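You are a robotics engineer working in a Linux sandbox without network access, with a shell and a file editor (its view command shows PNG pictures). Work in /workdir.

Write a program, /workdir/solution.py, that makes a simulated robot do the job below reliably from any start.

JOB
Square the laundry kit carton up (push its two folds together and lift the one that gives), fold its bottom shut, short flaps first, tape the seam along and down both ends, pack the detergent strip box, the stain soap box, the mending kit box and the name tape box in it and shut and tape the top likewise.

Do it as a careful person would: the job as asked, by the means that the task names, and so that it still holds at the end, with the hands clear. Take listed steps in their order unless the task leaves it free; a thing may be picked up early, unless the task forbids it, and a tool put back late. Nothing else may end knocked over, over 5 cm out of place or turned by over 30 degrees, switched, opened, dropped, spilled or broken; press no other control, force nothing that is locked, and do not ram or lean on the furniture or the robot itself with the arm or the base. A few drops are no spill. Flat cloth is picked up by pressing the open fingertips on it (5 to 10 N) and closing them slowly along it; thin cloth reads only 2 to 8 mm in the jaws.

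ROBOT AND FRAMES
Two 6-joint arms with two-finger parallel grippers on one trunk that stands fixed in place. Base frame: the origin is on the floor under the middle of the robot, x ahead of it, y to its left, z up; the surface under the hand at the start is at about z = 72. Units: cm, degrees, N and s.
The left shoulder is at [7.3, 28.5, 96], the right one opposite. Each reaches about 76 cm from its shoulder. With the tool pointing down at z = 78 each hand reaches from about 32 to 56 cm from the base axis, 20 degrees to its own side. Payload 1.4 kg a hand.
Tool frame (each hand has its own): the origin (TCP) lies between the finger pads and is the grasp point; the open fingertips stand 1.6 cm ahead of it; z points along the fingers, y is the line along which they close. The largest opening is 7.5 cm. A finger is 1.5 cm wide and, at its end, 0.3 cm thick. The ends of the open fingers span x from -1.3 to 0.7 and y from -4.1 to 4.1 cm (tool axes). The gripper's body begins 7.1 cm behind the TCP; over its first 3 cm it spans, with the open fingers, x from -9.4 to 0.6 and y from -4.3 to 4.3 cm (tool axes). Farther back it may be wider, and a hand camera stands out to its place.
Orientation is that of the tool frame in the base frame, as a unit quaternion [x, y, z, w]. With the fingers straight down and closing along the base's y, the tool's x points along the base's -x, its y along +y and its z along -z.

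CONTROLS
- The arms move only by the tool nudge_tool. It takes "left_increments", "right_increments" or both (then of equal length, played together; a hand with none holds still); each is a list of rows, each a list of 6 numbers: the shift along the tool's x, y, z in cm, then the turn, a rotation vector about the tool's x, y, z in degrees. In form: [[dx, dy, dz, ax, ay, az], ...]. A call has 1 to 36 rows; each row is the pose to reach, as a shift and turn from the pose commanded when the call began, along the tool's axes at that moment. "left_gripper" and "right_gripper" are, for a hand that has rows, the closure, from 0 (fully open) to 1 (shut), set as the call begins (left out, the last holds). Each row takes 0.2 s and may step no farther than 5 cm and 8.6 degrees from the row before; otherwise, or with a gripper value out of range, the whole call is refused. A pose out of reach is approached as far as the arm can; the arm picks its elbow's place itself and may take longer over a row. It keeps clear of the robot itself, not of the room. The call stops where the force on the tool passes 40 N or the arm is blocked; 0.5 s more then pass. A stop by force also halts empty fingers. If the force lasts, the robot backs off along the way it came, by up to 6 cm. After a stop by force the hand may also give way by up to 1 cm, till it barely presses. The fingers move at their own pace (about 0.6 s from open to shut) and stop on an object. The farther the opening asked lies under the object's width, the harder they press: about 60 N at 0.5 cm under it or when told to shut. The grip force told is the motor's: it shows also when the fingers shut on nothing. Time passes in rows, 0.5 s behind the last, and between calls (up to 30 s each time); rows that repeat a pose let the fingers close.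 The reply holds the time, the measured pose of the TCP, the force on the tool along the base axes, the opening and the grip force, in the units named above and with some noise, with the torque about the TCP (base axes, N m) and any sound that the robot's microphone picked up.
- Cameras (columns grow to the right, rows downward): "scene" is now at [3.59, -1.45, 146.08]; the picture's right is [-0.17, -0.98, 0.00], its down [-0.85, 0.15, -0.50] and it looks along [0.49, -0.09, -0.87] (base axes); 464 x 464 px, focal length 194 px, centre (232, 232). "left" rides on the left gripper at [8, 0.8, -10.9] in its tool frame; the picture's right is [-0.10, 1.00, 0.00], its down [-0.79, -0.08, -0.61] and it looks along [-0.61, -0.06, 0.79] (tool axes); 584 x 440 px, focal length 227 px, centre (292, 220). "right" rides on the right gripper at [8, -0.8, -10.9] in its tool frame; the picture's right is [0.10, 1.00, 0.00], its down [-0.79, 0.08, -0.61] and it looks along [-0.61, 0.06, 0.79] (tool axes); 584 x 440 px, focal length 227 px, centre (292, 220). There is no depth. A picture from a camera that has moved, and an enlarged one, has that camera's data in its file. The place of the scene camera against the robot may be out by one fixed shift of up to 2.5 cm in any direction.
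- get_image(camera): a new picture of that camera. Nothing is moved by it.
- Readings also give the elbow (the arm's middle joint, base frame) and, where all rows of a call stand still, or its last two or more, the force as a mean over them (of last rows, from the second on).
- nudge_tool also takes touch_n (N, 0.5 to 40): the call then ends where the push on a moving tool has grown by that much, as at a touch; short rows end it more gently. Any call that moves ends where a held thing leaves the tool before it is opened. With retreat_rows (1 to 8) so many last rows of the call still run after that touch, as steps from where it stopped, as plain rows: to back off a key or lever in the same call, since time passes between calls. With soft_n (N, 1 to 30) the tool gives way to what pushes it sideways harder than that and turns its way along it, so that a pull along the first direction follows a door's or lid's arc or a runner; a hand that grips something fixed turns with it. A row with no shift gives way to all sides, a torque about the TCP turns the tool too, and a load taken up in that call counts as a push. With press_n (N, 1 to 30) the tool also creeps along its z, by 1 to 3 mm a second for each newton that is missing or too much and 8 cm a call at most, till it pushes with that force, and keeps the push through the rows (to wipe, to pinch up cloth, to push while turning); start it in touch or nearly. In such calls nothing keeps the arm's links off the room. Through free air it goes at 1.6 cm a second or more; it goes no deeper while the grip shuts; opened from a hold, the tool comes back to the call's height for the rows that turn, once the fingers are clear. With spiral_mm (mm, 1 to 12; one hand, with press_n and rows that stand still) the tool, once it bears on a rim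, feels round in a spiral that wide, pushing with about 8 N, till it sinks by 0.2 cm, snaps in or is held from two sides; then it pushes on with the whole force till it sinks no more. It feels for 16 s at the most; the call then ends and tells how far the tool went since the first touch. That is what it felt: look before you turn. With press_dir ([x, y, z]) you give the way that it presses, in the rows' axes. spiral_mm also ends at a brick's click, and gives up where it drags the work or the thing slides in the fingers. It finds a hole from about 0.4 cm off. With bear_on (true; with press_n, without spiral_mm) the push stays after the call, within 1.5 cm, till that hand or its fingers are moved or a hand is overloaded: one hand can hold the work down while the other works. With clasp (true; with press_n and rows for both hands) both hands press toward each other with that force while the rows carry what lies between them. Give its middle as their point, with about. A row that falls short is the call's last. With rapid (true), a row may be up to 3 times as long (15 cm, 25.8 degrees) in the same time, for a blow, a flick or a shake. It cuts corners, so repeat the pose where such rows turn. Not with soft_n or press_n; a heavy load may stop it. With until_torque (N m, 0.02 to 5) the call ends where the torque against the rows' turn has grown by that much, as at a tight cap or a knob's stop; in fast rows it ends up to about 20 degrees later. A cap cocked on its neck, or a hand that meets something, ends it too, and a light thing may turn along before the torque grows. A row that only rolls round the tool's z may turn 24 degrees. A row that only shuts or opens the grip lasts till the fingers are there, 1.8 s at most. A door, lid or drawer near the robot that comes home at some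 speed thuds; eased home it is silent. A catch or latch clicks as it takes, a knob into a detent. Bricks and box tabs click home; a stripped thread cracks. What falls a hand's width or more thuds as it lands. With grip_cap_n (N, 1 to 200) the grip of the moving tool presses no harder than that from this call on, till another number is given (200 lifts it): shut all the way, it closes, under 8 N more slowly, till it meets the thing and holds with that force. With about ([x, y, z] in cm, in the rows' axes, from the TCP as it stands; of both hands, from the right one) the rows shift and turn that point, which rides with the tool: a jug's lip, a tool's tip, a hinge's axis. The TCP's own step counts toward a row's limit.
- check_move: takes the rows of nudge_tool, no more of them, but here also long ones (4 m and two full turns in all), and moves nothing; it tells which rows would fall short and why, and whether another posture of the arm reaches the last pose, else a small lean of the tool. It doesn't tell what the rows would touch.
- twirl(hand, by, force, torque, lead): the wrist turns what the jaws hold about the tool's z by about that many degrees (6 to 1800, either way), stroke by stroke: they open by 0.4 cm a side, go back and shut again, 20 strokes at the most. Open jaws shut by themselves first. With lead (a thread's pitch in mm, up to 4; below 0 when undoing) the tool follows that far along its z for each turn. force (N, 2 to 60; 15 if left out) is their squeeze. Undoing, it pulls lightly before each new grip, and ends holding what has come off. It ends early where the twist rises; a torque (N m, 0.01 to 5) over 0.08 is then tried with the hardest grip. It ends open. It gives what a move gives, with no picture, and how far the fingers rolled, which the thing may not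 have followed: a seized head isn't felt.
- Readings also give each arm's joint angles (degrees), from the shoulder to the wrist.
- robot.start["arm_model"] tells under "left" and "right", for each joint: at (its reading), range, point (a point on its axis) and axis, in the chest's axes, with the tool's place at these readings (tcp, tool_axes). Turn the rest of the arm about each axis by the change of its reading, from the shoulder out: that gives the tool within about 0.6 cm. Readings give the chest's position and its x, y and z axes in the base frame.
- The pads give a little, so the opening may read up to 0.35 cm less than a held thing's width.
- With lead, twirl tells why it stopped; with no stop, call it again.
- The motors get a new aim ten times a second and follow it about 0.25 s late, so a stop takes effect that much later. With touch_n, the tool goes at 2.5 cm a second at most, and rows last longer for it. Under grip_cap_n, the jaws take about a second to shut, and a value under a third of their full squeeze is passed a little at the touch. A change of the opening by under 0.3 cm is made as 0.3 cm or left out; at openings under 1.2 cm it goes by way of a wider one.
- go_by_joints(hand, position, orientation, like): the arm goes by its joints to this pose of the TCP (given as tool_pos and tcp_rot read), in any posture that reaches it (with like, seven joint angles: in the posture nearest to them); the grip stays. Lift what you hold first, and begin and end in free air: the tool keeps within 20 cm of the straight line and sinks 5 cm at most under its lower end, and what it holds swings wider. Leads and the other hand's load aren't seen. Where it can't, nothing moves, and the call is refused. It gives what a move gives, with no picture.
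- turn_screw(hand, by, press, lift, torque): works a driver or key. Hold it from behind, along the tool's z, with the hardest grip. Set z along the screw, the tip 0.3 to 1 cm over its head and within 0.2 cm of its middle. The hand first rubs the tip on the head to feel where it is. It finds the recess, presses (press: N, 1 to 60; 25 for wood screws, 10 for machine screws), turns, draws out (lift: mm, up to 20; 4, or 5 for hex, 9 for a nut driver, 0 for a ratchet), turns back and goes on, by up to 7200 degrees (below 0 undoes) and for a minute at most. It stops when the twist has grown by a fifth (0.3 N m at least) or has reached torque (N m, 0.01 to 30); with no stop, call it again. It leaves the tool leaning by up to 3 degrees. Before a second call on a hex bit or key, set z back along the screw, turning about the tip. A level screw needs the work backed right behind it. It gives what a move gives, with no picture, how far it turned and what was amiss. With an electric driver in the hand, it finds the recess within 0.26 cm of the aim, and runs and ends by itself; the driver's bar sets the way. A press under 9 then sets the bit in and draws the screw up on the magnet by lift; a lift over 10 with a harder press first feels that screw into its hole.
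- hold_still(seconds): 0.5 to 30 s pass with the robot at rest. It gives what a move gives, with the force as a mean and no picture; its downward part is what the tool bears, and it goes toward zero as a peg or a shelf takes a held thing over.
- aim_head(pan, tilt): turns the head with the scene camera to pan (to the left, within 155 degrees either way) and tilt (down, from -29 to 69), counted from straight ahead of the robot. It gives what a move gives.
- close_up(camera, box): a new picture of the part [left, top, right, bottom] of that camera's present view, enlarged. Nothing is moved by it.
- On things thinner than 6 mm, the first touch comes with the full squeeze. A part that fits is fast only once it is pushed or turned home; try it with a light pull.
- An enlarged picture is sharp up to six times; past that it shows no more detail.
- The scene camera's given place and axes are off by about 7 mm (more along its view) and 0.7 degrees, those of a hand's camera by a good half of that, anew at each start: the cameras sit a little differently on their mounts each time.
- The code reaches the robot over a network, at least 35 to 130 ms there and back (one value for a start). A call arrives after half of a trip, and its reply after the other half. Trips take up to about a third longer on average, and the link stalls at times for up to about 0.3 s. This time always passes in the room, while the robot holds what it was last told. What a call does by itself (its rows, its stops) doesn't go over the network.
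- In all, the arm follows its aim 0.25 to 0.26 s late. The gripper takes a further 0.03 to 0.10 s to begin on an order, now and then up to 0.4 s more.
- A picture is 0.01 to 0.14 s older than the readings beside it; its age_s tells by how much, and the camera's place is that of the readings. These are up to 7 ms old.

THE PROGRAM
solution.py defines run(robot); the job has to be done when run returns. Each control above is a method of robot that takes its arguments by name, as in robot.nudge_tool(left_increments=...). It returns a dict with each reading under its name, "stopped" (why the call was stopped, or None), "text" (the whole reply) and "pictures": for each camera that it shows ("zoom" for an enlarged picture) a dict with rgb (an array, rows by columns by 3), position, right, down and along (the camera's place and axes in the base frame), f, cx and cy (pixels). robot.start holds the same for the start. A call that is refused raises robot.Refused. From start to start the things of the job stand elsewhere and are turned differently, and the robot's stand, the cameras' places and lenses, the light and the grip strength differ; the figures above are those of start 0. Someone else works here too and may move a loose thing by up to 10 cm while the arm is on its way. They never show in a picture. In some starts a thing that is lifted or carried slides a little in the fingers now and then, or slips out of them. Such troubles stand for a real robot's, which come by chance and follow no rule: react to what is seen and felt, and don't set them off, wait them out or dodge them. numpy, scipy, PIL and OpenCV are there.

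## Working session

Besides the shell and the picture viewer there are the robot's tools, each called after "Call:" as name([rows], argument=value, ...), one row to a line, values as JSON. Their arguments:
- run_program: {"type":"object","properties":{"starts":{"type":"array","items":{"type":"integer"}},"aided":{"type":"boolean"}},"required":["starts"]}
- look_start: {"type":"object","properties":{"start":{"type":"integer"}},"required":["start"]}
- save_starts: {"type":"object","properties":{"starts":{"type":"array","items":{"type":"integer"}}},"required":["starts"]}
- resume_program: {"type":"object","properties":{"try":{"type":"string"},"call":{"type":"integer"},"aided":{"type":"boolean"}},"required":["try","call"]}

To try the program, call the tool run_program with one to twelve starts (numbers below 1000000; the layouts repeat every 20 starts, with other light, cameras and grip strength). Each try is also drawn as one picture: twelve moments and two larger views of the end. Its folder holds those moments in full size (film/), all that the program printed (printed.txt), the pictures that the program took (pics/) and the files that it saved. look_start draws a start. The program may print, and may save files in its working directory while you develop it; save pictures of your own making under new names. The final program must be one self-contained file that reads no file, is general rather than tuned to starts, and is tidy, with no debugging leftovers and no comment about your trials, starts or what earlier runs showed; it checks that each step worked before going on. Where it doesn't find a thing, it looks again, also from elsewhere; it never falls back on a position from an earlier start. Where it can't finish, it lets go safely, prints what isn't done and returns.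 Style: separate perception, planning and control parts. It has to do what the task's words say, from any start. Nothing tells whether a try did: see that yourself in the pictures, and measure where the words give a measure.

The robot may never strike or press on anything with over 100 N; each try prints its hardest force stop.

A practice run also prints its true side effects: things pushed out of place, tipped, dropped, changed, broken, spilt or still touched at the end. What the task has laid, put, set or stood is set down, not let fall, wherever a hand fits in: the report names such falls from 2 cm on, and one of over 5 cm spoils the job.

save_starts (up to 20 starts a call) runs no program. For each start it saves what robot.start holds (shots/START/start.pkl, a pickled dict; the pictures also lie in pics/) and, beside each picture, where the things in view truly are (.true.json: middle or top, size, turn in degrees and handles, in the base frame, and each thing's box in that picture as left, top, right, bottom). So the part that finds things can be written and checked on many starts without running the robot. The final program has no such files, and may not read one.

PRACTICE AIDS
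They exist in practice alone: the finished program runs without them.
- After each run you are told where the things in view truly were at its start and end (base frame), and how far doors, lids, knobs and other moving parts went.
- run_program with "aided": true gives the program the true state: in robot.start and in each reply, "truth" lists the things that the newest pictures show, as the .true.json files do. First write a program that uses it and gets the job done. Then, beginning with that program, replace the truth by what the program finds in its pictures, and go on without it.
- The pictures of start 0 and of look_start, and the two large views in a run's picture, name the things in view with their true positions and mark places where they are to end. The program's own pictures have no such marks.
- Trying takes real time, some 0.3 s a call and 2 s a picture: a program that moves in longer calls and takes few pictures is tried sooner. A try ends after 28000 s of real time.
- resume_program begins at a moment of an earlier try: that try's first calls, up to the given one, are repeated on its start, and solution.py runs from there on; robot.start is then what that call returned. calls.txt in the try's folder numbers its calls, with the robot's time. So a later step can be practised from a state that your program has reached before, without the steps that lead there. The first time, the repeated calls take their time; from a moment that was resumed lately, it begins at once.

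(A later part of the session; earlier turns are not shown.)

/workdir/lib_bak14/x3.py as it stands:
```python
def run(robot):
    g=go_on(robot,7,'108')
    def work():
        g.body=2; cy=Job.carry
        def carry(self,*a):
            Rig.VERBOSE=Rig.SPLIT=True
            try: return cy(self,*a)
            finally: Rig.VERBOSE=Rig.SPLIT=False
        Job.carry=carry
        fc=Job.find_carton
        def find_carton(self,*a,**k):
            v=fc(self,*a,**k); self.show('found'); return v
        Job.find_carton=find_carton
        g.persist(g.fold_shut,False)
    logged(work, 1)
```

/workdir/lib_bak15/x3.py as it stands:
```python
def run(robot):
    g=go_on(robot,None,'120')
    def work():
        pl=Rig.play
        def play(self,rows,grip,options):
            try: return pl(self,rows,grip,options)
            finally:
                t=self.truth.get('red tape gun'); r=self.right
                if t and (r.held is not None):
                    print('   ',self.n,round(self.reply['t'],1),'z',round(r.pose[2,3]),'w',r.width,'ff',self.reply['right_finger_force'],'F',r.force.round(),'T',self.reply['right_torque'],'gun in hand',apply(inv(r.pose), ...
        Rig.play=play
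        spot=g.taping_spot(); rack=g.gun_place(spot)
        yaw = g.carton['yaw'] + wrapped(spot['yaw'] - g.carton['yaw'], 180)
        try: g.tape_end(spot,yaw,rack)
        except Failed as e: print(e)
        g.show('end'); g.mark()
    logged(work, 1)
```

```bash
cd /workdir && cut -c1-200 runs/122_*/log.txt runs/123_*/log.txt
```

```text
  fit tape g 0.4 2 (0, 0, 1)
  fit tape g 0.4 2 (0, 0, 1)
  fit tape g 0.32 2 (0, 0, -1)
  fit tape g 0.54 2 (0.115, 0.993, 0)
  found 274 (0.375, -0.927, 0) [ 37. -57.  79.] (90, 81.0, array([-0.6, -0.3,  1. ])) []
  gun (0.375, -0.927, 0) [ 37. -57.  79.] 0.5 [ 30. -56. 147.] [ 0.21 -0.52  0.83]
the tape gun was not gripped; trying again
  found 294 (0.375, -0.927, 0) [ 37. -57.  79.] (90, 80.0, array([-0.7, -0.4,  1. ])) []
  gun (0.375, -0.927, 0) [ 37. -57.  79.] 0.5 [ 30. -53. 147.] [ 0.21 -0.52  0.83]
the tape gun was not gripped; trying again
  found 314 (0.375, -0.927, 0) [ 37. -57.  78.] (90, 79.0, array([-0.7, -0.3,  1. ])) []
  gun (0.375, -0.927, 0) [ 37. -57.  78.] 0.4 [ 27. -56. 147.] [ 0.21 -0.52  0.83]
the tape gun was not gripped; trying again
  found 334 (0.375, -0.927, 0) [ 37. -57.  77.] (90, 78.0, array([-0.7, -0.4,  1. ])) []
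  gun (0.375, -0.927, 0) [ 37. -57.  77.] 0.3 [ 30. -53. 147.] [ 0.21 -0.52  0.83]
the tape gun was not gripped; trying again
  found 355 (0.375, -0.927, 0) [ 37. -57.  76.] (90, 78.0, array([-0.6, -0.4,  1. ])) []
  gun (0.375, -0.927, 0) [ 37. -57.  76.] 0.2 [ 30. -53. 177.] [ 0.21 -0.52  0.83]
the tape gun was not gripped; trying again
#364 692s move_g 36,-10,86/-37 | 36,-11/-39 90,90,90,90,90 
it went wrong too often
#364 692s end 36,-10,86/-37 | 36,-11/-39 90,90,90,90,90 
  fit tape g 0.45 2 (0, 0, 1)
  fit tape g 0.45 2 (0, 0, 1)
  fit tape g 0.36 2 (0, 0, -1)
  fit tape g 0.31 2 (0.115, 0.993, 0)
  found 266 (0.375, -0.927, 0) [ 57. -34.  98.] (90, 96.0, array([1.1, 1.3, 0.3])) []
  gun (0.375, -0.927, 0) [ 57. -34.  98.] -0.1 [ 43. -54. 213.] [ 0.25 -0.62  0.74]
#271 R p=58.1,-43.5,79.8 c=58.1,-43.5,79.8 F=-2,-1,1 w=5.99 Bb=91 Fb=90 Lb=100 Rb=100  STOP in row 3 (right hand): the force on the tool passed its limit 
#272 R p=58.5,-42.6,78.9 c=58.5,-42.6,78.9 F=-2,-1,4 w=5.99  STOP in row 4 (right hand): the force on the tool passed its limit 
the tape gun was not gripped; trying again
  found 285 (0.375, -0.927, 0) [ 57. -34.  97.] (90, 96.0, array([1.2, 1.2, 0.3])) []
  gun (0.375, -0.927, 0) [ 57. -34.  97.] -0.1 [ 52. -48. 273.] [ 0.25 -0.62  0.74]
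#291 R p=58.3,-43.2,79.1 c=58.3,-43.2,79.1 F=-1,-0,14 w=5.98  STOP in row 4 (right hand): the force on the tool passed its limit 
the tape gun was not gripped; trying again
  found 304 (0.375, -0.927, 0) [ 57. -34.  98.] (90, 96.0, array([1.2, 1.2, 0.3])) []
  gun (0.375, -0.927, 0) [ 57. -34.  98.] -0.1 [ 46. -48. 243.] [ 0.25 -0.62  0.74]
#310 R p=58.5,-42.7,78.9 c=58.5,-42.7,78.9 F=-1,1,16 w=5.99  STOP in row 4 (right hand): the force on the tool passed its limit 
the tape gun was not gripped; trying again
  found 323 (0.375, -0.927, 0) [ 57. -34. 100.] (90, 98.0, array([1.1, 1.2, 0.3])) []
  gun (0.375, -0.927, 0) [ 57. -34. 100.] -0.1 [ 43. -54. 213.] [ 0.21 -0.52  0.83]
the tape gun was not gripped; trying again
  found 342 (0.375, -0.927, 0) [ 57. -34. 103.] (90, 101.0, array([1.3, 1.4, 0.3])) []
  gun (0.375, -0.927, 0) [ 57. -34. 103.] -0.3 [ 43. -54. 243.] [ 0.25 -0.62  0.74]
#348 R p=59.7,-43.0,78.9 c=59.7,-43.0,78.9 F=-3,0,13 w=5.99  STOP in row 4 (right hand): the force on the tool passed its limit 
the tape gun was not gripped; trying again
#351 642s move_g 37,-15,86/-39 | 37,-14/-37 90,90,90,90,90 
it went wrong too often
#351 642s end 37,-15,86/-39 | 37,-14/-37 90,90,90,90,90 
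```

```bash
cd /workdir; wc -l lib/*; cat mkj; cat lib/j_tape.py
```

```text
   247 lib/a_geo.py
   156 lib/b_shapes.py
   344 lib/c_see.py
   142 lib/d_room.py
   151 lib/dbg.py
   206 lib/e_ctl.py
   324 lib/f_cell.py
   142 lib/g_square.py
   225 lib/h_turn.py
   188 lib/i_flaps.py
   229 lib/j_tape.py
   209 lib/k_pack.py
   104 lib/m_job.py
    26 lib/x1.py
     9 lib/x2.py
    21 lib/x3.py
     2 lib/x4.py
  2725 total
#!/bin/bash
cd /workdir; ./mk a_ b_ c_ d_ e_ f_ g_ h_ i_ j_ k_ m_ dbg ${1:-x4}


class Handling(Folding):
    """Finding the tape gun and moving it about with the right hand; a hold is the hand's pose along the gun's own axes."""
    WEIGHT, MASS_POINT = 4.7, np.array([-1.5, -1.2, 2.9])

    @staticmethod
    def hold_on(gun, flip, lean):
        """A hold on the handle from above."""
        return inv(gun.frame) @ pose(tool_down(gun['yaw'] + flip, lean), apply(gun.frame, (-9.5, *Gun.HANDLE[1:])) - 0.6 * Z)

    def bearing(self, gun, hold, push=(0, 0, 0)):
        """The command that holds the gun at a pose against its weight and pushes with its roller."""
        kin, back = self.right.kin, inv(hold)
        return kin.straining(kin.straining(gun @ hold, self.WEIGHT * Z, apply(back, self.MASS_POINT)), push, apply(back, Gun.ROLLER))

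    def gun_spots(self, yaws, up=Gun.FLAT):
        """Places for the gun on the right part of the board."""
        spots = [Gun(*apply(self.board.foot, [x, y, 0])[:2], self.board['yaw'] + yaw, up)
                 for x, y, yaw in itertools.product(range(-6, 13, 3), range(-39, -14, 3), yaws)]
        return [gun for gun in spots if (np.abs(apply(inv(self.board.foot), gun.balls()[2:, :3])[:, :2]) < (16, 43)).all()]

    def find_gun(self):
        """Find the gun near where it was last known, however it has come to rest."""
        others, views = self.loose([self.gun]), []
        for attempt in range(5):
            last, (T, half) = self.gun, self.gun.bounds()
            points = apply(T, CORNERS * (half + np.array([2, 3, 0]) * (1 + 2 * attempt)))
            taken = [view.posture for view in views if view.camera == 'right']
            fresh = self.look_from('right', points, unlike=taken, near=22 + 3 * attempt, far=38 + 4 * attempt), self.overview(points, 12)
            views = views[-2:] + [view for view in fresh if view is not None]
            fits = [fitted(last, views, 12, 30, others)]
            if fits[0][1] < 0.7:
                fits += [fitted(Gun(last['x'], last['y'], 0, up), views, 20 + 6 * attempt, 180, others) for up in Gun.STANCES]
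            found, rating = max(fits, key=lambda fit: fit[1])
            if rating > 0.42:
                self.gun = found
            if rating > 0.7 - 0.06 * attempt:
                return
        raise Failed('the tape gun is not found')

    def take_gun(self, hold):
        arm, T = self.right, self.gun.frame @ hold
        self.go('right', shifted(T, 8 * Z), 6.0)
        self.confirm(self.gun)
        self.move(right=shifted(T, 3 * Z), speed=10)
        self.servo(right=T, tries=2, speed=6)
        self.move(right=arm.aim, grip={'right': 0.0}, hold=4)
        if not 1.6 < arm.width < 3.2:
            self.release('right', 6.0, shifted(T, 9 * Z))
            raise Upset('the tape gun was not gripped')
        arm.held, arm.hold, arm.load, self.gun = self.gun, hold, placed(inv(hold), Gun.BALLS + [0, 0, 0, 0.7]), None
        self.move(right=[self.bearing(shifted(arm.held.frame, up * Z), hold) for up in (1, 5)], speed=6)

    def release(self, side, opening, way):
        arm = self.arms[side]
        arm.held, arm.load = None, None
        self.move(**{side: arm.aim}, grip={side: opening}, grip_cap_n=200, hold=3)
        self.move(**{side: way}, speed=10)

    def lay_gun(self, gun):
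        """Set the gun down; one that is set down on a slant settles in the stance that it leans to."""
        hold, T = self.right.hold, gun.frame
        self.go('right', self.bearing(shifted(T, 6 * Z), hold), speed=15)
        self.move(right=self.bearing(shifted(T, 2.5 * Z), hold), speed=8)
        self.servo(right=shifted(T @ hold, 1.5 * Z), tries=1, speed=6)
        self.move(right=[self.bearing(T, hold), T @ hold], speed=2, hold=1, touch_n=16)
        self.gun = Gun(gun['x'], gun['y'], gun['yaw'], max(Gun.STANCES, key=lambda up: np.dot(up, gun.up)))
        out = self.right.aim @ pose(p=-4.5 * Z)
        self.release('right', 5.6, [out, shifted(out, 5 * Z)])

    def plan_move(self, goals):
        """The room left, the best hold on the gun where it lies, and the best of some goals (cost, gun) for that hold."""
        gun, plans = self.gun, []
        options = variants((0, 180), (10, 25, -5, -20, 40, -35))
        picks = self.ranked('right', options, lambda *c: [shifted(gun.frame @ self.hold_on(gun, *c), up * Z) for up in (0, 8)],
                            6.0, but=[gun], avoid=[Cluster(gun.balls()[4:] - [0, 0, 0, 3])])
        for merit, left, choice, _ in picks[:6]:
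            hold = self.hold_on(gun, *choice)
            put = self.ranked('right', [(cost, (goal, goal.frame)) for cost, goal in goals], lambda _, T: [T @ hold, shifted(T @ hold, 6 * Z)],
                              5.0, but=[gun], load=placed(inv(hold), Gun.BALLS))[0]
            plans.append((min(merit, put[0]) + 0.3 * (merit + put[0]), min(left, put[1]), hold, put[2][0]))
        return max(plans, key=lambda plan: plan[0])[1:]

    def plan_righting(self):
        """A move that rolls the gun about its length, toward lying on its plate."""
        toward, rolls = (Gun.ON_BACK, (82, 76)) if self.gun.up == Gun.FLIPPED else (Gun.FLAT, (66, 56, 48))
        return self.plan_move([(0.5 * i, spot) for i, roll in enumerate(rolls) for spot in
                               self.gun_spots(range(0, 360, 30), np.multiply(self.gun.up, cos(roll)) + np.multiply(toward, sin(roll)))])

    def move_gun(self, goal):
        """Bring the gun to a place, and see that it lies there on its plate."""
        for moves in range(7):
            distance, angle = gap(self.gun.frame, goal.frame)
            if distance < 2.8 and angle < 12:
                return
            if not moves:
                self.find_gun()
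            left, hold, place = self.plan_move([(0.0, goal)]) if self.gun.up == Gun.FLAT else self.plan_righting()
            if left < -0.5 and self.gun.up == Gun.FLAT:
                spots = self.gun_spots(range(0, 360, 30))
                left, hold, place = self.plan_move([(np.dot(gap(spot.foot, goal.foot), (0.05, 0.02)), spot) for spot in spots])
            print('  gun', self.gun.up, np.round(list(self.gun.values.values())), round(left, 1), np.round(list(place.values.values())), np.round(place.up, 2))
            if left < -2.0:
                raise Failed('the tape gun cannot be taken where it lies')
            self.take_gun(hold)
            self.lay_gun(place)
            self.find_gun()
        raise Failed('the tape gun does not get to its place')


class Taping(Handling):
    """Working the tape gun with the right hand while the left one holds the flaps down."""
    WORKING = pose(tool_down(180, -25), [-10, -2.6, 2.3])  # the hold to tape with
    # The roller's way: how far along the seam and how high over the lid, the gun's slope, and the push along and up in N.
    STRIP = ((19, 5, 80, 0, 0), (16, -5, 84, 0, 0), (12.6, -5, 84, -5, 0), (12.6, -2.8, 82, -4, 1), (12.6, 1, 79, -2.2, 1),
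             (10.7, 1.25, 76, -1, -7), (8, 1.25, 72, -1.5, -8), (4.5, 1.25, 67, -1, -8), (-5, 1.25, 55, -1.5, -8), (-5, 14, 55, 0, 0))

    @staticmethod
    def gun_on(S, along, up, slope, aside=0.0):
        """The gun's pose with its roller at a place over the seam S."""
        u, v = cos(slope) * X - sin(slope) * Z, sin(slope) * X + cos(slope) * Z
        return S @ tip_at(np.column_stack([u, v, np.cross(u, v)]), [along, aside, PLY + up], Gun.ROLLER)

    def holding(self, S, yaw, lean, up=0.5, force=0.0, along=-7.0):
        return self.left.kin.straining(S @ tip_at(tool_down(yaw, lean), [along, 0, up]), -force * Z)

    def taping_room(self, carton):
        """The room left when this carton is taped, and the left hand's turn and lean for it."""
        S, load = self.seam(carton), placed(inv(self.WORKING), Gun.BALLS)
        limits = dict(but=[self.carton, self.gun], touch=[Block(*carton.changed(**dict.fromkeys(Carton.UPPER, 90)).bounds())])
        _, right, _, q = self.ranked('right', variants(), lambda: [self.gun_on(S, *step[:3]) @ self.WORKING for step in self.STRIP],
                                     load=load, **limits)[0]
        _, left, choice, _ = self.ranked('left', variants((0, 10, -10), (45, 55, 35)), lambda *c: [self.holding(S, *c, 1.5), self.holding(S, *c, 7, 0, -11)],
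                                         OPEN, avoid=[Cluster(self.right.kin.balls(q[7], 2.3, load))], **limits)[0]
        return min(left, right), choice

    def taping_spot(self):
        """The carton where it is best taped, with room to spin it."""
        middle = self.work_place()
        spots = [self.carton.changed(x=middle[0] + x, y=middle[1] + y, yaw=yaw)
                 for x in (0, -2.5, 2.5) for y in (0, -3, -6, 3) for yaw in (-42, -50, -58, -66)]

        def merit(spot):
            spinning = min(self.clearance(spot.changed(yaw=yaw)) for yaw in range(0, 180, 30))
            return min(self.taping_room(spot)[0], 3.0) + min(spinning, 2.5) - 0.08 * math.dist(middle, spot.foot[:2, 3])

        return max(spots, key=merit)

    def gun_place(self, carton):
        """Where the gun can lie so that the right hand takes it both ways, clear of the spinning carton."""
        spinning = Cluster(np.array([[carton['x'], carton['y'], BOARD_Z + z, 15.0] for z in (0, 8, 16)]))
        options = [(0.01 * (gun['yaw'] - self.board['yaw']) + 0.04 * math.dist(apply(inv(self.board.foot), gun.foot[:3, 3]), (4, -32, 0))
                    + 0.3 * max(0.0, 5 - spinning.distance(gun.balls())), (gun,))
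                   for gun in self.gun_spots(range(0, 100, 8)) if spinning.distance(gun.balls()) > 0]

        def way(gun):
            return [shifted(gun.frame @ hold, up * Z) for hold in (self.hold_on(gun, 0, 10), self.WORKING) for up in (0, 9)]

        return self.plan('right', options, way, opening=5.5, but=[self.gun, self.carton], avoid=[spinning])[0]

    def lay_strip(self, rack):
        """Lay one strip up the far end wall and along the seam, well past its middle; True if it came off the roll in one piece."""
        S, (_, choice), off = self.seam(), self.taping_room(self.carton), np.zeros(5)

        def roller(*steps):
            return [self.bearing(self.gun_on(S, *step[:3]), self.WORKING, S[:3, :3] @ (step[3], 0, step[4])) for step in steps + off]

        def rolled():
            return apply(inv(S) @ self.right.pose @ inv(self.WORKING), Gun.ROLLER)[::2] - (0, PLY)

        self.go('left', self.holding(S, *choice, 9), OPEN)
        self.confirm(self.carton)
        self.servo(self.holding(S, *choice, 5.5), tries=1)
        self.move([self.holding(S, *choice, 2), self.holding(S, *choice, 0.5, 7)], speed=4, hold=2)
        print('  hold', self.left.force.round(), end=' ')
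        self.move(self.left.kin.straining(self.left.aim, -np.clip(21 - self.left.force[2], 0, 12) * Z), speed=3, hold=2)
        print(self.left.force.round())
        self.left.busy, self.carton = True, self.carton.changed(**dict.fromkeys(Carton.UPPER, 90))
        self.find_gun()
        distance, angle = gap(self.gun.frame, rack.frame)
        if distance > 4.5 or angle > 20:
            raise Upset('the tape gun has been moved')
        self.take_gun(self.WORKING)
        self.go('right', *roller(self.STRIP[0]), speed=15)
        self.move(right=roller(self.STRIP[1]), speed=8, hold=2)
        self.move(right=roller(self.STRIP[2]), speed=3, hold=2)
        wall, self.heard = rolled()[0], []
        off[0] = np.clip(wall - self.STRIP[2][0], -1.5, 1.5)
        self.move(right=roller(self.STRIP[3]), speed=3)
        for up in np.arange(-1.8, 4, 0.55):  # feel for the edge: a roller that flies over it breaks the tape
            self.move(right=roller((self.STRIP[4][0], up, *self.STRIP[4][2:])), speed=2, hold=1)
            print('  edge', round(up, 1), rolled(), self.heard[-1:])
            if rolled()[0] < wall - 0.9:
                break
        off[1] = np.clip(rolled()[1] - self.STRIP[5][1], -2, 2)
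        self.move(right=roller(*self.STRIP[5:8]), speed=3, hold=1)
        print('  lid', rolled(), self.heard)
        whole = 'rip' in str(self.heard) and 'snap' not in str(self.heard) and rolled()[0] < self.STRIP[6][0]
        self.left.busy = False
        self.move([self.holding(S, *choice, 2.5), self.holding(S, *choice, 7, 0, -11)], speed=8)
        self.make_way('left', self.right.kin.balls(self.right.kin.solve(np.array(roller(*self.STRIP[7:]))), 2.3, self.right.load))
        if rolled()[0] < self.STRIP[6][0]:
            self.move(right=roller(self.STRIP[8]), speed=3, hold=1)
        self.move(right=roller((rolled()[0] - off[0], *self.STRIP[9][1:])), speed=6)
        self.lay_gun(rack)
        return whole

    def shows_tape(self, views):
        """Whether tape is seen up to the seam's far end; looks from elsewhere while a part of that is hidden."""
        seen, banded = taped(self.seam(), views)
        for _ in range(2):
            if banded.mean() < 0.85 and not seen.all():
                views = views + self.watch(self.carton, elsewhere=True)
                seen, banded = taped(self.seam(), views)
        print('  taped', seen.sum(), banded.sum())
        return banded.sum() > 0.85 * seen.sum()

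    def tape_end(self, spot, yaw, rack):
        """Turn one end of the carton away from the robot and tape the seam from there."""
        self.move_gun(rack)
        self.shift_to(spot['x'], spot['y'], yaw)
        before, whole = self.carton.foot, self.lay_strip(rack)
        views = self.find_carton(self.carton, 4, 10)
        whole = whole and gap(before, self.carton.foot)[0] < 3
        for name in ('long+', 'long-'):
            self.carton = scan(self.carton, name, (90, 55), views)
        if not whole or min(self.carton['long+'], self.carton['long-']) < 90 or not self.shows_tape(views):
            raise Upset('the tape does not lie as it should')
```

```bash
cd /workdir; cat lib/b_shapes.py; cat lib/x3.py 2>/dev/null || cat x3.py; ls runs | tail -20
```

```text
# ======================================================================================
# The things of the job, as models made of boxes
# ======================================================================================

BOARD_Z = 72.9
HALF = np.array([11.36, 7.86])    # half the carton's outer length and width
PLY, WALL, FLAP = 0.18, 5.05, 7.7  # half the card's thickness, half a wall's height, a flap's length
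CORNERS = np.array(list(itertools.product((-1, 1), repeat=3)))


class Shape:
    """A thing with named parameters, the first three of which are its place and turn on the board."""
    COLOURS = ()
    SPACING = 1.2

    def __init__(self, x, y, yaw, **others):
        self.values = dict(x=x, y=y, yaw=yaw, **others)

    def __getitem__(self, name):
        return self.values[name]

    def changed(self, **values):
        twin = object.__new__(type(self))
        twin.__dict__.update(self.__dict__, values={**self.values, **values})
        return twin

    @property
    def foot(self):
        return level(self['x'], self['y'], self['yaw'], BOARD_Z)

    def parts(self):
        """The poses and half sizes of its boxes."""
        raise NotImplementedError

    def corners(self):
        T, half = self.parts()
        return ((CORNERS * half[:, None]) @ np.swapaxes(T[:, :3, :3], 1, 2) + T[:, None, :3, 3]).reshape(-1, 3)

    def rings(self):
        """Round outlines: (part, height over the part's middle, radius); the part's box lies within the rims among them."""
        return []

    def bounds(self):
        """The pose and half sizes of an upright box round it."""
        corners = apply(inv(self.foot), self.corners())
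        low, high = corners.min(0), corners.max(0)
        return self.foot @ pose(p=(low + high) / 2), (high - low) / 2


class Board(Shape):
    """The black face of the work board; x points away from the robot."""
    COLOURS = ('dark',)
    SPACING = 2.5

    def parts(self):
        return (self.foot @ pose(p=[0, 0, -0.01]))[None], np.array([[16.5, 43.5, 0.01]])


class Carton(Shape):
    """The carton. Its own x runs along the seams and its z along the tube, from the lower flaps to the upper ones.

    `stance` is 'lying' (on a long wall), 'stilts' (on its open lower flaps) or 'upright' (on the shut ones).
    `spread` is the angle between its walls; a flap's angle is 0 when open and 90 when shut."""
    name, COLOURS = 'carton', ('card',)
    UPPER, LOWER = ('short+', 'long+', 'short-', 'long-'), ('foot short+', 'foot long+', 'foot short-', 'foot long-')

    def __init__(self, x, y, yaw, stance, **angles):
        super().__init__(x, y, yaw, **{'spread': 90.0, **dict.fromkeys(self.UPPER + self.LOWER, 0.0), **angles})
        self.stance = stance

    @property
    def frame(self):
        if self.stance == 'lying':
            return self.foot @ pose(rot(X, 90), [0, 0, 7.5 * sin(self['spread']) + 2 * PLY])
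        return shifted(self.foot, Z * (WALL + (FLAP if self.stance == 'stilts' else PLY)))

    @property
    def limp(self):
        """Whether it stands with no shut flaps to keep it square; it then yields toward a greater spread."""
        return self.stance == 'stilts' and min(self['short+'], self['short-']) < 80

    @property
    def rim(self):
        """The height of the upper long flaps' hinges over the board."""
        return self.frame[2, 3] + WALL - BOARD_Z

    def parts(self):
        c, s = cos(self['spread']), sin(self['spread'])
        middle = np.array([[11, 0, 0], [-7.5 * c, 7.5 * s, 0], [-11, 0, 0], [7.5 * c, -7.5 * s, 0]])
        out = np.array([[s, c, 0], [0, 1, 0], [-s, -c, 0], [0, -1, 0]])
        along, middle, up = np.cross(out, Z), middle + PLY * out, np.tile(Z, (4, 1))
        T = np.tile(np.eye(4), (3, 4, 1, 1))
        T[0, :, :3] = np.stack([along, out, up, middle], -1)
        for i, (names, end) in enumerate(((self.UPPER, 1), (self.LOWER, -1)), 1):
            angle = np.radians([self[name] for name in names])[:, None]
            way = end * up * np.cos(angle) - out * np.sin(angle)
            hinge = middle + end * up * np.array([[WALL - 0.4], [WALL]] * 2)
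            T[i, :, :3] = np.stack([along, np.cross(way, along), way, hinge + way * FLAP / 2], -1)
        half = [[7.6, PLY, WALL], [11.1, PLY, WALL]] * 2 + [[7.2, PLY, FLAP / 2], [10.7, PLY, FLAP / 2]] * 4
        return self.frame @ T.reshape(-1, 4, 4), np.array(half)


class Packet(Shape):
    """One of the small boxes; x runs along it, and `up` tells which of its length, width and height points up."""
    SPACING = 0.6
    KINDS = {'detergent strip box': ((12.0, 5.5, 2.8), 'teal'), 'stain soap box': ((8.5, 5.2, 3.0), 'yellow'),
             'mending kit box': ((8.0, 5.0, 2.2), 'red'), 'name tape box': ((9.0, 3.4, 2.4), 'blue')}

    def __init__(self, x, y, yaw, name, up=2):
        super().__init__(x, y, yaw)
        size, colour = self.KINDS[name]
        self.name, self.up, self.half, self.COLOURS = name, up, np.append(np.delete(size, up), size[up]) / 2, (colour,)

    def parts(self):
        return shifted(self.foot, Z * self.half[2])[None], self.half[None]


class Gun(Shape):
    """The tape gun, placed by its roll. Its own x points from the handle to the roller and its z away from its steel plate.

    `up` is the direction, along its own axes, that points up; it belongs on its plate, but may come to rest otherwise."""
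    name, COLOURS = 'tape gun', ('red', 'amber')
    SPACING = 0.8
    STANCES = FLAT, FLIPPED, ON_BACK, ON_BELLY = (0, 0, 1), (0, 0, -1), (0.375, -0.927, 0), (0.115, 0.993, 0)
    MIDDLE = 2.9
    ROLLER = np.array([10.7, -6.0, MIDDLE])
    HANDLE = np.array([-12.35, -2.6, MIDDLE])
    HULL = np.vstack([HANDLE + CORNERS * [6.4, 1.15, 1.3]] +
                     [[[x + r * cos(a), y + r * sin(a), z] for a in range(0, 360, 15) for z in (0, 5.5)]
                      for x, y, r in ((0, 0, 5.45), (*ROLLER[:2], 1.2))])
    BALLS = np.array([[-17.5, -2.6, 2.9, 1.7], [-14, -2.6, 2.9, 1.7], [-10.5, -2.6, 2.9, 1.7], [-6, -3.5, 1, 2.2],
                      [10.7, -6, 1.5, 1.6], [10.7, -6, 4.3, 1.6], [5, -4, 1.2, 2.5], [5, -4, 4.3, 2.0], [9.5, -3, 2.9, 2]] +
                     [[3 * cos(a), 3 * sin(a), 2.9, 3.4] for a in range(0, 360, 60)])

    def __init__(self, x, y, yaw, up=FLAT):
        super().__init__(x, y, yaw)
        self.up = up

    @property
    def frame(self):
        up = unit(self.up)
        ahead = unit(X - up * up[0])
        R = np.array([ahead, np.cross(up, ahead), up])
        return self.foot @ pose(R, [*(-self.MIDDLE * R[:2, 2]), -(self.HULL @ up).min()])

    def parts(self):
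        T = self.frame @ np.array([pose(p=self.HANDLE), pose(p=[0, 0, self.MIDDLE]), pose(p=self.ROLLER)])
        return T, np.array([[6.4, 1.15, 1.3], [3.9, 3.9, 2.4], [0.8, 0.8, 2.4]])

    def rings(self):
        return [(1, 2.45, 5.45), (1, -2.45, 5.45), (1, 2.5, 3.8)]

    def balls(self):
        return placed(self.frame, self.BALLS)
def run(robot):
    g=go_on(robot,None,'120')
    def work():
        fg=Job.find_gun
        def find_gun(self):
            fg(self); t=self.truth.get('red tape gun')
            print('  found',self.n,self.gun.up,np.round(list(self.gun.values.values())),t and (t['tilt'],t['yaw'],(apply(self.gun.frame,Gun.HANDLE)-t['handles'][0]).round(1)),self.heard); self.heard=[]
        Job.find_gun=find_gun
        def roll(toward,rolls):
            left,hold,place=g.plan_move([(0.5 * i, spot) for i, roll in enumerate(rolls) for spot in g.gun_spots(range(0, 360, 30), np.multiply(g.gun.up, cos(roll)) + np.multiply(toward, sin(roll)))])
            print('test roll',round(left,1),place.values); g.take_gun(hold); g.lay_gun(place); g.find_gun()
        rack=g.gun_place(g.carton)
        try:
            g.persist(g.move_gun,rack)
            if g.carton['y']>-13:
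                roll(Gun.ON_BACK,(82,76)); roll(Gun.FLIPPED,(66,56,48)); g.mark(); g.persist(g.move_gun,rack)
            else:
                roll(Gun.ON_BELLY,(82,76)); g.mark(); g.persist(g.move_gun,rack)
        except Failed as e: print(e)
        g.show('end'); g.mark()
    logged(work, 1)
116_start24
117_start22
118_start22
119_start32
119_start33
119_start34
119_start35
119_start37
119_start38
120_start21
120_start22
120_start24
120_start25
120_start26
120_start27
120_start33
120_start35
121_start33
122_start33
123_start25
```

```bash
cd /workdir; cat lib/dbg.py | head -160; cat runs/122_start33/log.txt | head -40; cat runs/123_start25/log.txt | head -40
```

```text
# ---- development aids (not part of the final program)
import pickle, time
np.set_printoptions(precision=2, suppress=True, linewidth=170)
_call, _play = Rig.call, Rig.play
Rig.n = 0; Rig.VERBOSE = False
def call(self, name, **kw):
    self.n += 1
    r = _call(self, name, **kw)
    self.truth = {t['name'].replace('laundry kit carton', 'c'): t for t in r.get('truth') or []} or getattr(self, 'truth', {})
    return r
def play(self, rows, grip, options):
    for side, way in rows.items():
        k = self.arms[side].kin; q = k.solve(np.array(way)); m = k.margin(q)
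        if m.min() < 1.1: print('!! limit', side, q[m.argmin()].round())
    why = _play(self, rows, grip, options)
    if self.VERBOSE or (why and 'touch_n' not in options):
        s = f"#{self.n}"
        for side in rows:
            a = self.arms[side]
            F = inv(getattr(self, 'ref', np.eye(4))); pt = TIP; f = lambda v: ','.join(f'{x:.1f}' for x in v)
            s += f" {side[0].upper()} p={f(apply(F @ a.pose, pt))} c={f(apply(F @ a.aim, pt))} F={','.join(f'{x:.0f}' for x in F[:3, :3] @ a.force)}" + (f" w={a.width}" if a.width > .1 else '')
        s += ''.join(f" {n.split()[1][0].upper()}{n.split()[2][0]}={t['now']:.0f}" for n, t in sorted(self.truth.items()) if 'now' in t and (n == 'c left wall' and abs(t['now'] - 90) > 3 or n.endswith('flap') and abs(t['now'] - self.__dict__.setdefault('was', {}).get(n, 0)) > 3 and not self.was.update({n: t['now']})))
        C = true_frame(self) if getattr(self, 'body', 0) else None
        if C is not None and self.body == 2: s += f" C={f(apply(F, C[:3, 3])[:2])}/{wrapped(heading(F[:3, :3] @ C[:3, 1]), 180):.0f}" + (f" tilt={math.degrees(math.acos(min(1, abs(C[2, 0])))):.0f}" if abs(C[2, 0]) < .999 else '')
        elif C is not None: s += f" C={f(C[:3, 3])} top={f(C[:3, 0])} tilt={math.degrees(math.asin(np.clip(C[2, 0], -1, 1))):.0f} seam={wrapped(heading(C[:3, 1]), 180):.0f}/{math.degrees(math.asin(np.clip(C[2, 1], -1, 1))):.0f}"
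        print(s, self.reply.get('heard', ''), ('STOP ' + why[8:70] + ''.join(f' q={self.arms[s].q.round()}' for s in rows if 'meet' in why)) if why else '')
    return why
Rig.call, Rig.play = call, play
_view_of = Cell.view_of
def view_of(self, camera, picture):
    v = _view_of(self, camera, picture); v.n = self.n
    name = f'v{self.n:03d}{camera[0]}'
    cv2.imwrite(name + '.png', v.rgb[..., ::-1])
    pickle.dump(dict(pic={k: x for k, x in picture.items() if k != 'rgb'}, T=v.T, clear=np.packbits(v.clear), cam=camera, truth=getattr(self, 'truth', {}), board=self.board and self.board.values,
                     carton=self.carton and (self.carton.values, self.carton.stance), posture=getattr(v, 'posture', None), tag=getattr(self, 'tag', '')), open(name + '.pkl', 'wb'))
    return v
Cell.view_of = view_of
SKIP = ('steps', 'robot', 'lenses', 'reply', 'saved')
def flat(o):
    if isinstance(o, (Shape, Arm, Kinematics)): return ('obj', type(o).__name__, flat(o.__dict__))
    if isinstance(o, dict): return {k: flat(v) for k, v in o.items()}
    return o
def unflat(o):
    if isinstance(o, tuple) and len(o) == 3 and isinstance(o[0], str) and o[0] == 'obj':
        x = object.__new__(globals()[o[1]]); x.__dict__.update(unflat(o[2])); return x
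    if isinstance(o, dict): return {k: unflat(v) for k, v in o.items()}
    return o
def mark(self, tag=''):
    self.saved = getattr(self, 'saved', {})
    self.saved[self.n] = pickle.dumps(flat({k: v for k, v in self.__dict__.items() if k not in SKIP + ('left', 'right')}))
    pickle.dump(self.saved, open('state.pkl', 'wb'))
def resumed(cls, robot, run='', at=None):
    import glob, os
    best = []
    for f in [f for f in sorted(glob.glob(f'/workdir/runs/{run}*/state.pkl'))[::-1] if int(f.split('/')[3].split('_')[0]) >= 75][:200]:
        for n, b in pickle.load(open(f, 'rb')).items():
            if at and n != at: continue
            arms = pickle.loads(b)['arms']
            best.append((round(sum(np.abs(a[2]['q'] - a[2]['offsets'] - np.array(robot.start[s + '_joint angles'])[Kinematics.USED]).sum() for s, a in arms.items()), 1), len(best), os.path.dirname(f), n))
    miss, _, d, n = min(best); print('resumed', d[-11:], n, miss)
    class R: start = pickle.load(open(f"/workdir/shots/{int(d.split('start')[1]) % 40}/start.pkl", 'rb'))
    g = cls(R); g.robot = robot; g.saved = pickle.load(open(d + '/state.pkl', 'rb'))
    g.__dict__.update(unflat(pickle.loads(g.saved[n]))); g.left, g.right = g.arms['left'], g.arms['right']
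    for a in g.arms.values(): a.kin.range[2, 0] = Kinematics.STRETCHED + a.offsets[2]; [a.__dict__.setdefault(k, None) for k in ('astray', 'held', 'hold')]
    for o in (g.gun, g.home):
        if o is not None: o.__dict__.setdefault('up', Gun.FLAT)
    for k, v in g.packets.items(): g.packets[k] = Packet(v['x'], v['y'], v['yaw'], k)
    if 'left_tool_pos' in robot.start: g.reply = robot.start
    g.upsets = 0
    if miss > 3:
        for a in g.arms.values(): a.read(robot.start); a.astray = True
    return g
Cell.mark = mark
def true_frame(g):
    loc = {'front': [0, 0, -7.67], 'back': [0, 0, 7.67], 'left': [0, 11.15, 0], 'right': [0, -11.15, 0]}
    a, b = [], []
    for n, t in g.truth.items():
        w = n.split()
        if n == 'c': a.append(loc['front']); b.append(t['centre'])
        elif w[0] == 'c' and w[-1] == 'wall': a.append(loc[w[1]]); b.append(t['centre'])
        elif w[0] == 'c' and w[-1] == 'flap':
            h = (5.05 if w[1] in ('front', 'back') else 4.65) * (1 if w[2] == 'top' else -1)
            a.append(np.add(loc[w[1]], [h, 0, 0])); b.append(t['pivot'])
    if len(a) < 3 or abs(g.truth.get('c left wall', {'now': 90})['now'] - 90) > 20: return None
    a, b = np.array(a, float), np.array(b, float)
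    R = Rotation.align_vectors(b - b.mean(0), a - a.mean(0))[0].as_matrix()
    return pose(R, b.mean(0) - R @ a.mean(0))
def show(g, tag=''):
    C = true_frame(g); s = f"#{g.n} {g.reply['t']:.0f}s {tag}"
    if C is not None: s += f" {C[0, 3]:.0f},{C[1, 3]:.0f},{C[2, 3]:.0f}/{wrapped(heading(C[:3, 1]), 180):.0f}"
    for n, t in sorted(g.truth.items()):
        w = n.split()
        if 'now' in t and (n == 'c left wall' or (w[-1] == 'flap' and abs(t['now']) > 1.5)):
            if abs(t['now'] - g.__dict__.setdefault('shown', {}).get(n, 0)) > 2.5: s += f" {w[1][0].upper()}{w[2][0]}={t['now']:.0f}"; g.shown[n] = t['now']
    if g.carton: s += f" | {g.carton['x']:.0f},{g.carton['y']:.0f}/{wrapped(g.carton['yaw'], 180):.0f} " + ','.join(f'{g.carton[k]:.0f}' for k in ('spread',) + Carton.UPPER)
    s += ' ' + ' '.join(sorted({w for h in g.heard for w in re.findall('rip|snap|thud|crack|click', h)})); g.heard = []
    print(s)
Cell.show = show
_fitted = fitted
def fitted(shape, views, *a, **k):
    r = _fitted(shape, views, *a, **k)
    if r[1] < 0.55 or Rig.VERBOSE: print('  fit', getattr(shape, 'name', type(shape).__name__)[:6], round(r[1], 2), len(views), getattr(shape, 'up', ''))
    return r
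_ranked, _choose_pair = Cell.ranked, choose_pair
def plan(self, side, options, way, least=-0.5, **limits):
    _, left, choice, _ = self.ranked(side, options, way, **limits)[0]
    if left < 1 or Rig.VERBOSE: print('  plan', way.__qualname__.split('.')[1], side, round(left, 1), choice)
    if left < least: raise Failed(f'the {side} arm has no room for its next move')
    return choice
def choose_pair(*a, **k):
    r = _choose_pair(*a, **k)
    if r[0] < 1 or Rig.VERBOSE: print('  pair', round(r[0], 1), r[1:])
    return r
Cell.plan = plan
def steps(g, *names):
    for name in names:
        try: (getattr(g, name) if isinstance(name, str) else name)()
        except Failed as e: print('FAILED', e); g.show(); return False
        g.show(name if isinstance(name, str) else ''); g.mark()
    return True
_move = Rig.move
Rig.SPLIT = False
def move(self, left=None, right=None, **k):
    n = max(len(w) if isinstance(w, list) else 1 for w in (left, right))
    if not Rig.SPLIT or n == 1 or k.get('spin') == 42: return _move(self, left, right, **k)
    for i in range(n):
        why = _move(self, *(w[min(i, len(w) - 1)] if isinstance(w, list) else w for w in (left, right)), **{**k, 'hold': k.get('hold', 0) * (i == n - 1)})
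        if why: return why
Rig.move = move

_persist = Job.persist
def persist(self, step, *a):
    n = self.n
    try: return _persist(self, step, *a)
    finally:
      if self.n > max(n, getattr(self, 'last_shown', 0)) or step is self.steps[0][1]:
        self.n > getattr(self, 'last_shown', 0) and self.show(getattr(step, '__name__', '')[:6]); self.last_shown = self.n; self.left_steps = len(self.steps) - (step is self.steps[0][1]); self.mark()
Job.persist = persist
def go_on(robot, left=None, run='', at=None):
    g = resumed(Job, robot, run, at); g.steps = g.steps[-(left or g.left_steps):]
    return g
def logged(fn, n=2):
    import builtins
    log = open('log.txt', 'w'); say = builtins.print; last = []
    def quiet(*a, **k):
        say(*a, file=log, flush=True); last.append(' '.join(map(str, a))[:150])
    globals()['print'] = quiet
    try: fn()
    finally: say('\n'.join(last[-n:]))
  fit tape g 0.4 2 (0, 0, 1)
  fit tape g 0.4 2 (0, 0, 1)
  fit tape g 0.32 2 (0, 0, -1)
  fit tape g 0.54 2 (0.115, 0.993, 0)
  found 274 (0.375, -0.927, 0) [ 37. -57.  79.] (90, 81.0, array([-0.6, -0.3,  1. ])) []
  gun (0.375, -0.927, 0) [ 37. -57.  79.] 0.5 [ 30. -56. 147.] [ 0.21 -0.52  0.83]
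the tape gun was not gripped; trying again
  found 294 (0.375, -0.927, 0) [ 37. -57.  79.] (90, 80.0, array([-0.7, -0.4,  1. ])) []
  gun (0.375, -0.927, 0) [ 37. -57.  79.] 0.5 [ 30. -53. 147.] [ 0.21 -0.52  0.83]
the tape gun was not gripped; trying again
  found 314 (0.375, -0.927, 0) [ 37. -57.  78.] (90, 79.0, array([-0.7, -0.3,  1. ])) []
  gun (0.375, -0.927, 0) [ 37. -57.  78.] 0.4 [ 27. -56. 147.] [ 0.21 -0.52  0.83]
the tape gun was not gripped; trying again
  found 334 (0.375, -0.927, 0) [ 37. -57.  77.] (90, 78.0, array([-0.7, -0.4,  1. ])) []
  gun (0.375, -0.927, 0) [ 37. -57.  77.] 0.3 [ 30. -53. 147.] [ 0.21 -0.52  0.83]
the tape gun was not gripped; trying again
  found 355 (0.375, -0.927, 0) [ 37. -57.  76.] (90, 78.0, array([-0.6, -0.4,  1. ])) []
  gun (0.375, -0.927, 0) [ 37. -57.  76.] 0.2 [ 30. -53. 177.] [ 0.21 -0.52  0.83]
the tape gun was not gripped; trying again
#364 692s move_g 36,-10,86/-37 | 36,-11/-39 90,90,90,90,90 
it went wrong too often
#364 692s end 36,-10,86/-37 | 36,-11/-39 90,90,90,90,90 
  fit tape g 0.45 2 (0, 0, 1)
  fit tape g 0.45 2 (0, 0, 1)
  fit tape g 0.36 2 (0, 0, -1)
  fit tape g 0.31 2 (0.115, 0.993, 0)
  found 266 (0.375, -0.927, 0) [ 57. -34.  98.] (90, 96.0, array([1.1, 1.3, 0.3])) []
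  gun (0.375, -0.927, 0) [ 57. -34.  98.] -0.1 [ 43. -54. 213.] [ 0.25 -0.62  0.74]
#271 R p=58.1,-43.5,79.8 c=58.1,-43.5,79.8 F=-2,-1,1 w=5.99 Bb=91 Fb=90 Lb=100 Rb=100  STOP in row 3 (right hand): the force on the tool passed its limit 
#272 R p=58.5,-42.6,78.9 c=58.5,-42.6,78.9 F=-2,-1,4 w=5.99  STOP in row 4 (right hand): the force on the tool passed its limit 
the tape gun was not gripped; trying again
  found 285 (0.375, -0.927, 0) [ 57. -34.  97.] (90, 96.0, array([1.2, 1.2, 0.3])) []
  gun (0.375, -0.927, 0) [ 57. -34.  97.] -0.1 [ 52. -48. 273.] [ 0.25 -0.62  0.74]
#291 R p=58.3,-43.2,79.1 c=58.3,-43.2,79.1 F=-1,-0,14 w=5.98  STOP in row 4 (right hand): the force on the tool passed its limit 
the tape gun was not gripped; trying again
  found 304 (0.375, -0.927, 0) [ 57. -34.  98.] (90, 96.0, array([1.2, 1.2, 0.3])) []
  gun (0.375, -0.927, 0) [ 57. -34.  98.] -0.1 [ 46. -48. 243.] [ 0.25 -0.62  0.74]
#310 R p=58.5,-42.7,78.9 c=58.5,-42.7,78.9 F=-1,1,16 w=5.99  STOP in row 4 (right hand): the force on the tool passed its limit 
the tape gun was not gripped; trying again
  found 323 (0.375, -0.927, 0) [ 57. -34. 100.] (90, 98.0, array([1.1, 1.2, 0.3])) []
  gun (0.375, -0.927, 0) [ 57. -34. 100.] -0.1 [ 43. -54. 213.] [ 0.21 -0.52  0.83]
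the tape gun was not gripped; trying again
  found 342 (0.375, -0.927, 0) [ 57. -34. 103.] (90, 101.0, array([1.3, 1.4, 0.3])) []
  gun (0.375, -0.927, 0) [ 57. -34. 103.] -0.3 [ 43. -54. 243.] [ 0.25 -0.62  0.74]
#348 R p=59.7,-43.0,78.9 c=59.7,-43.0,78.9 F=-3,0,13 w=5.99  STOP in row 4 (right hand): the force on the tool passed its limit 
the tape gun was not gripped; trying again
#351 642s move_g 37,-15,86/-39 | 37,-14/-37 90,90,90,90,90 
it went wrong too often
#351 642s end 37,-15,86/-39 | 37,-14/-37 90,90,90,90,90 
```

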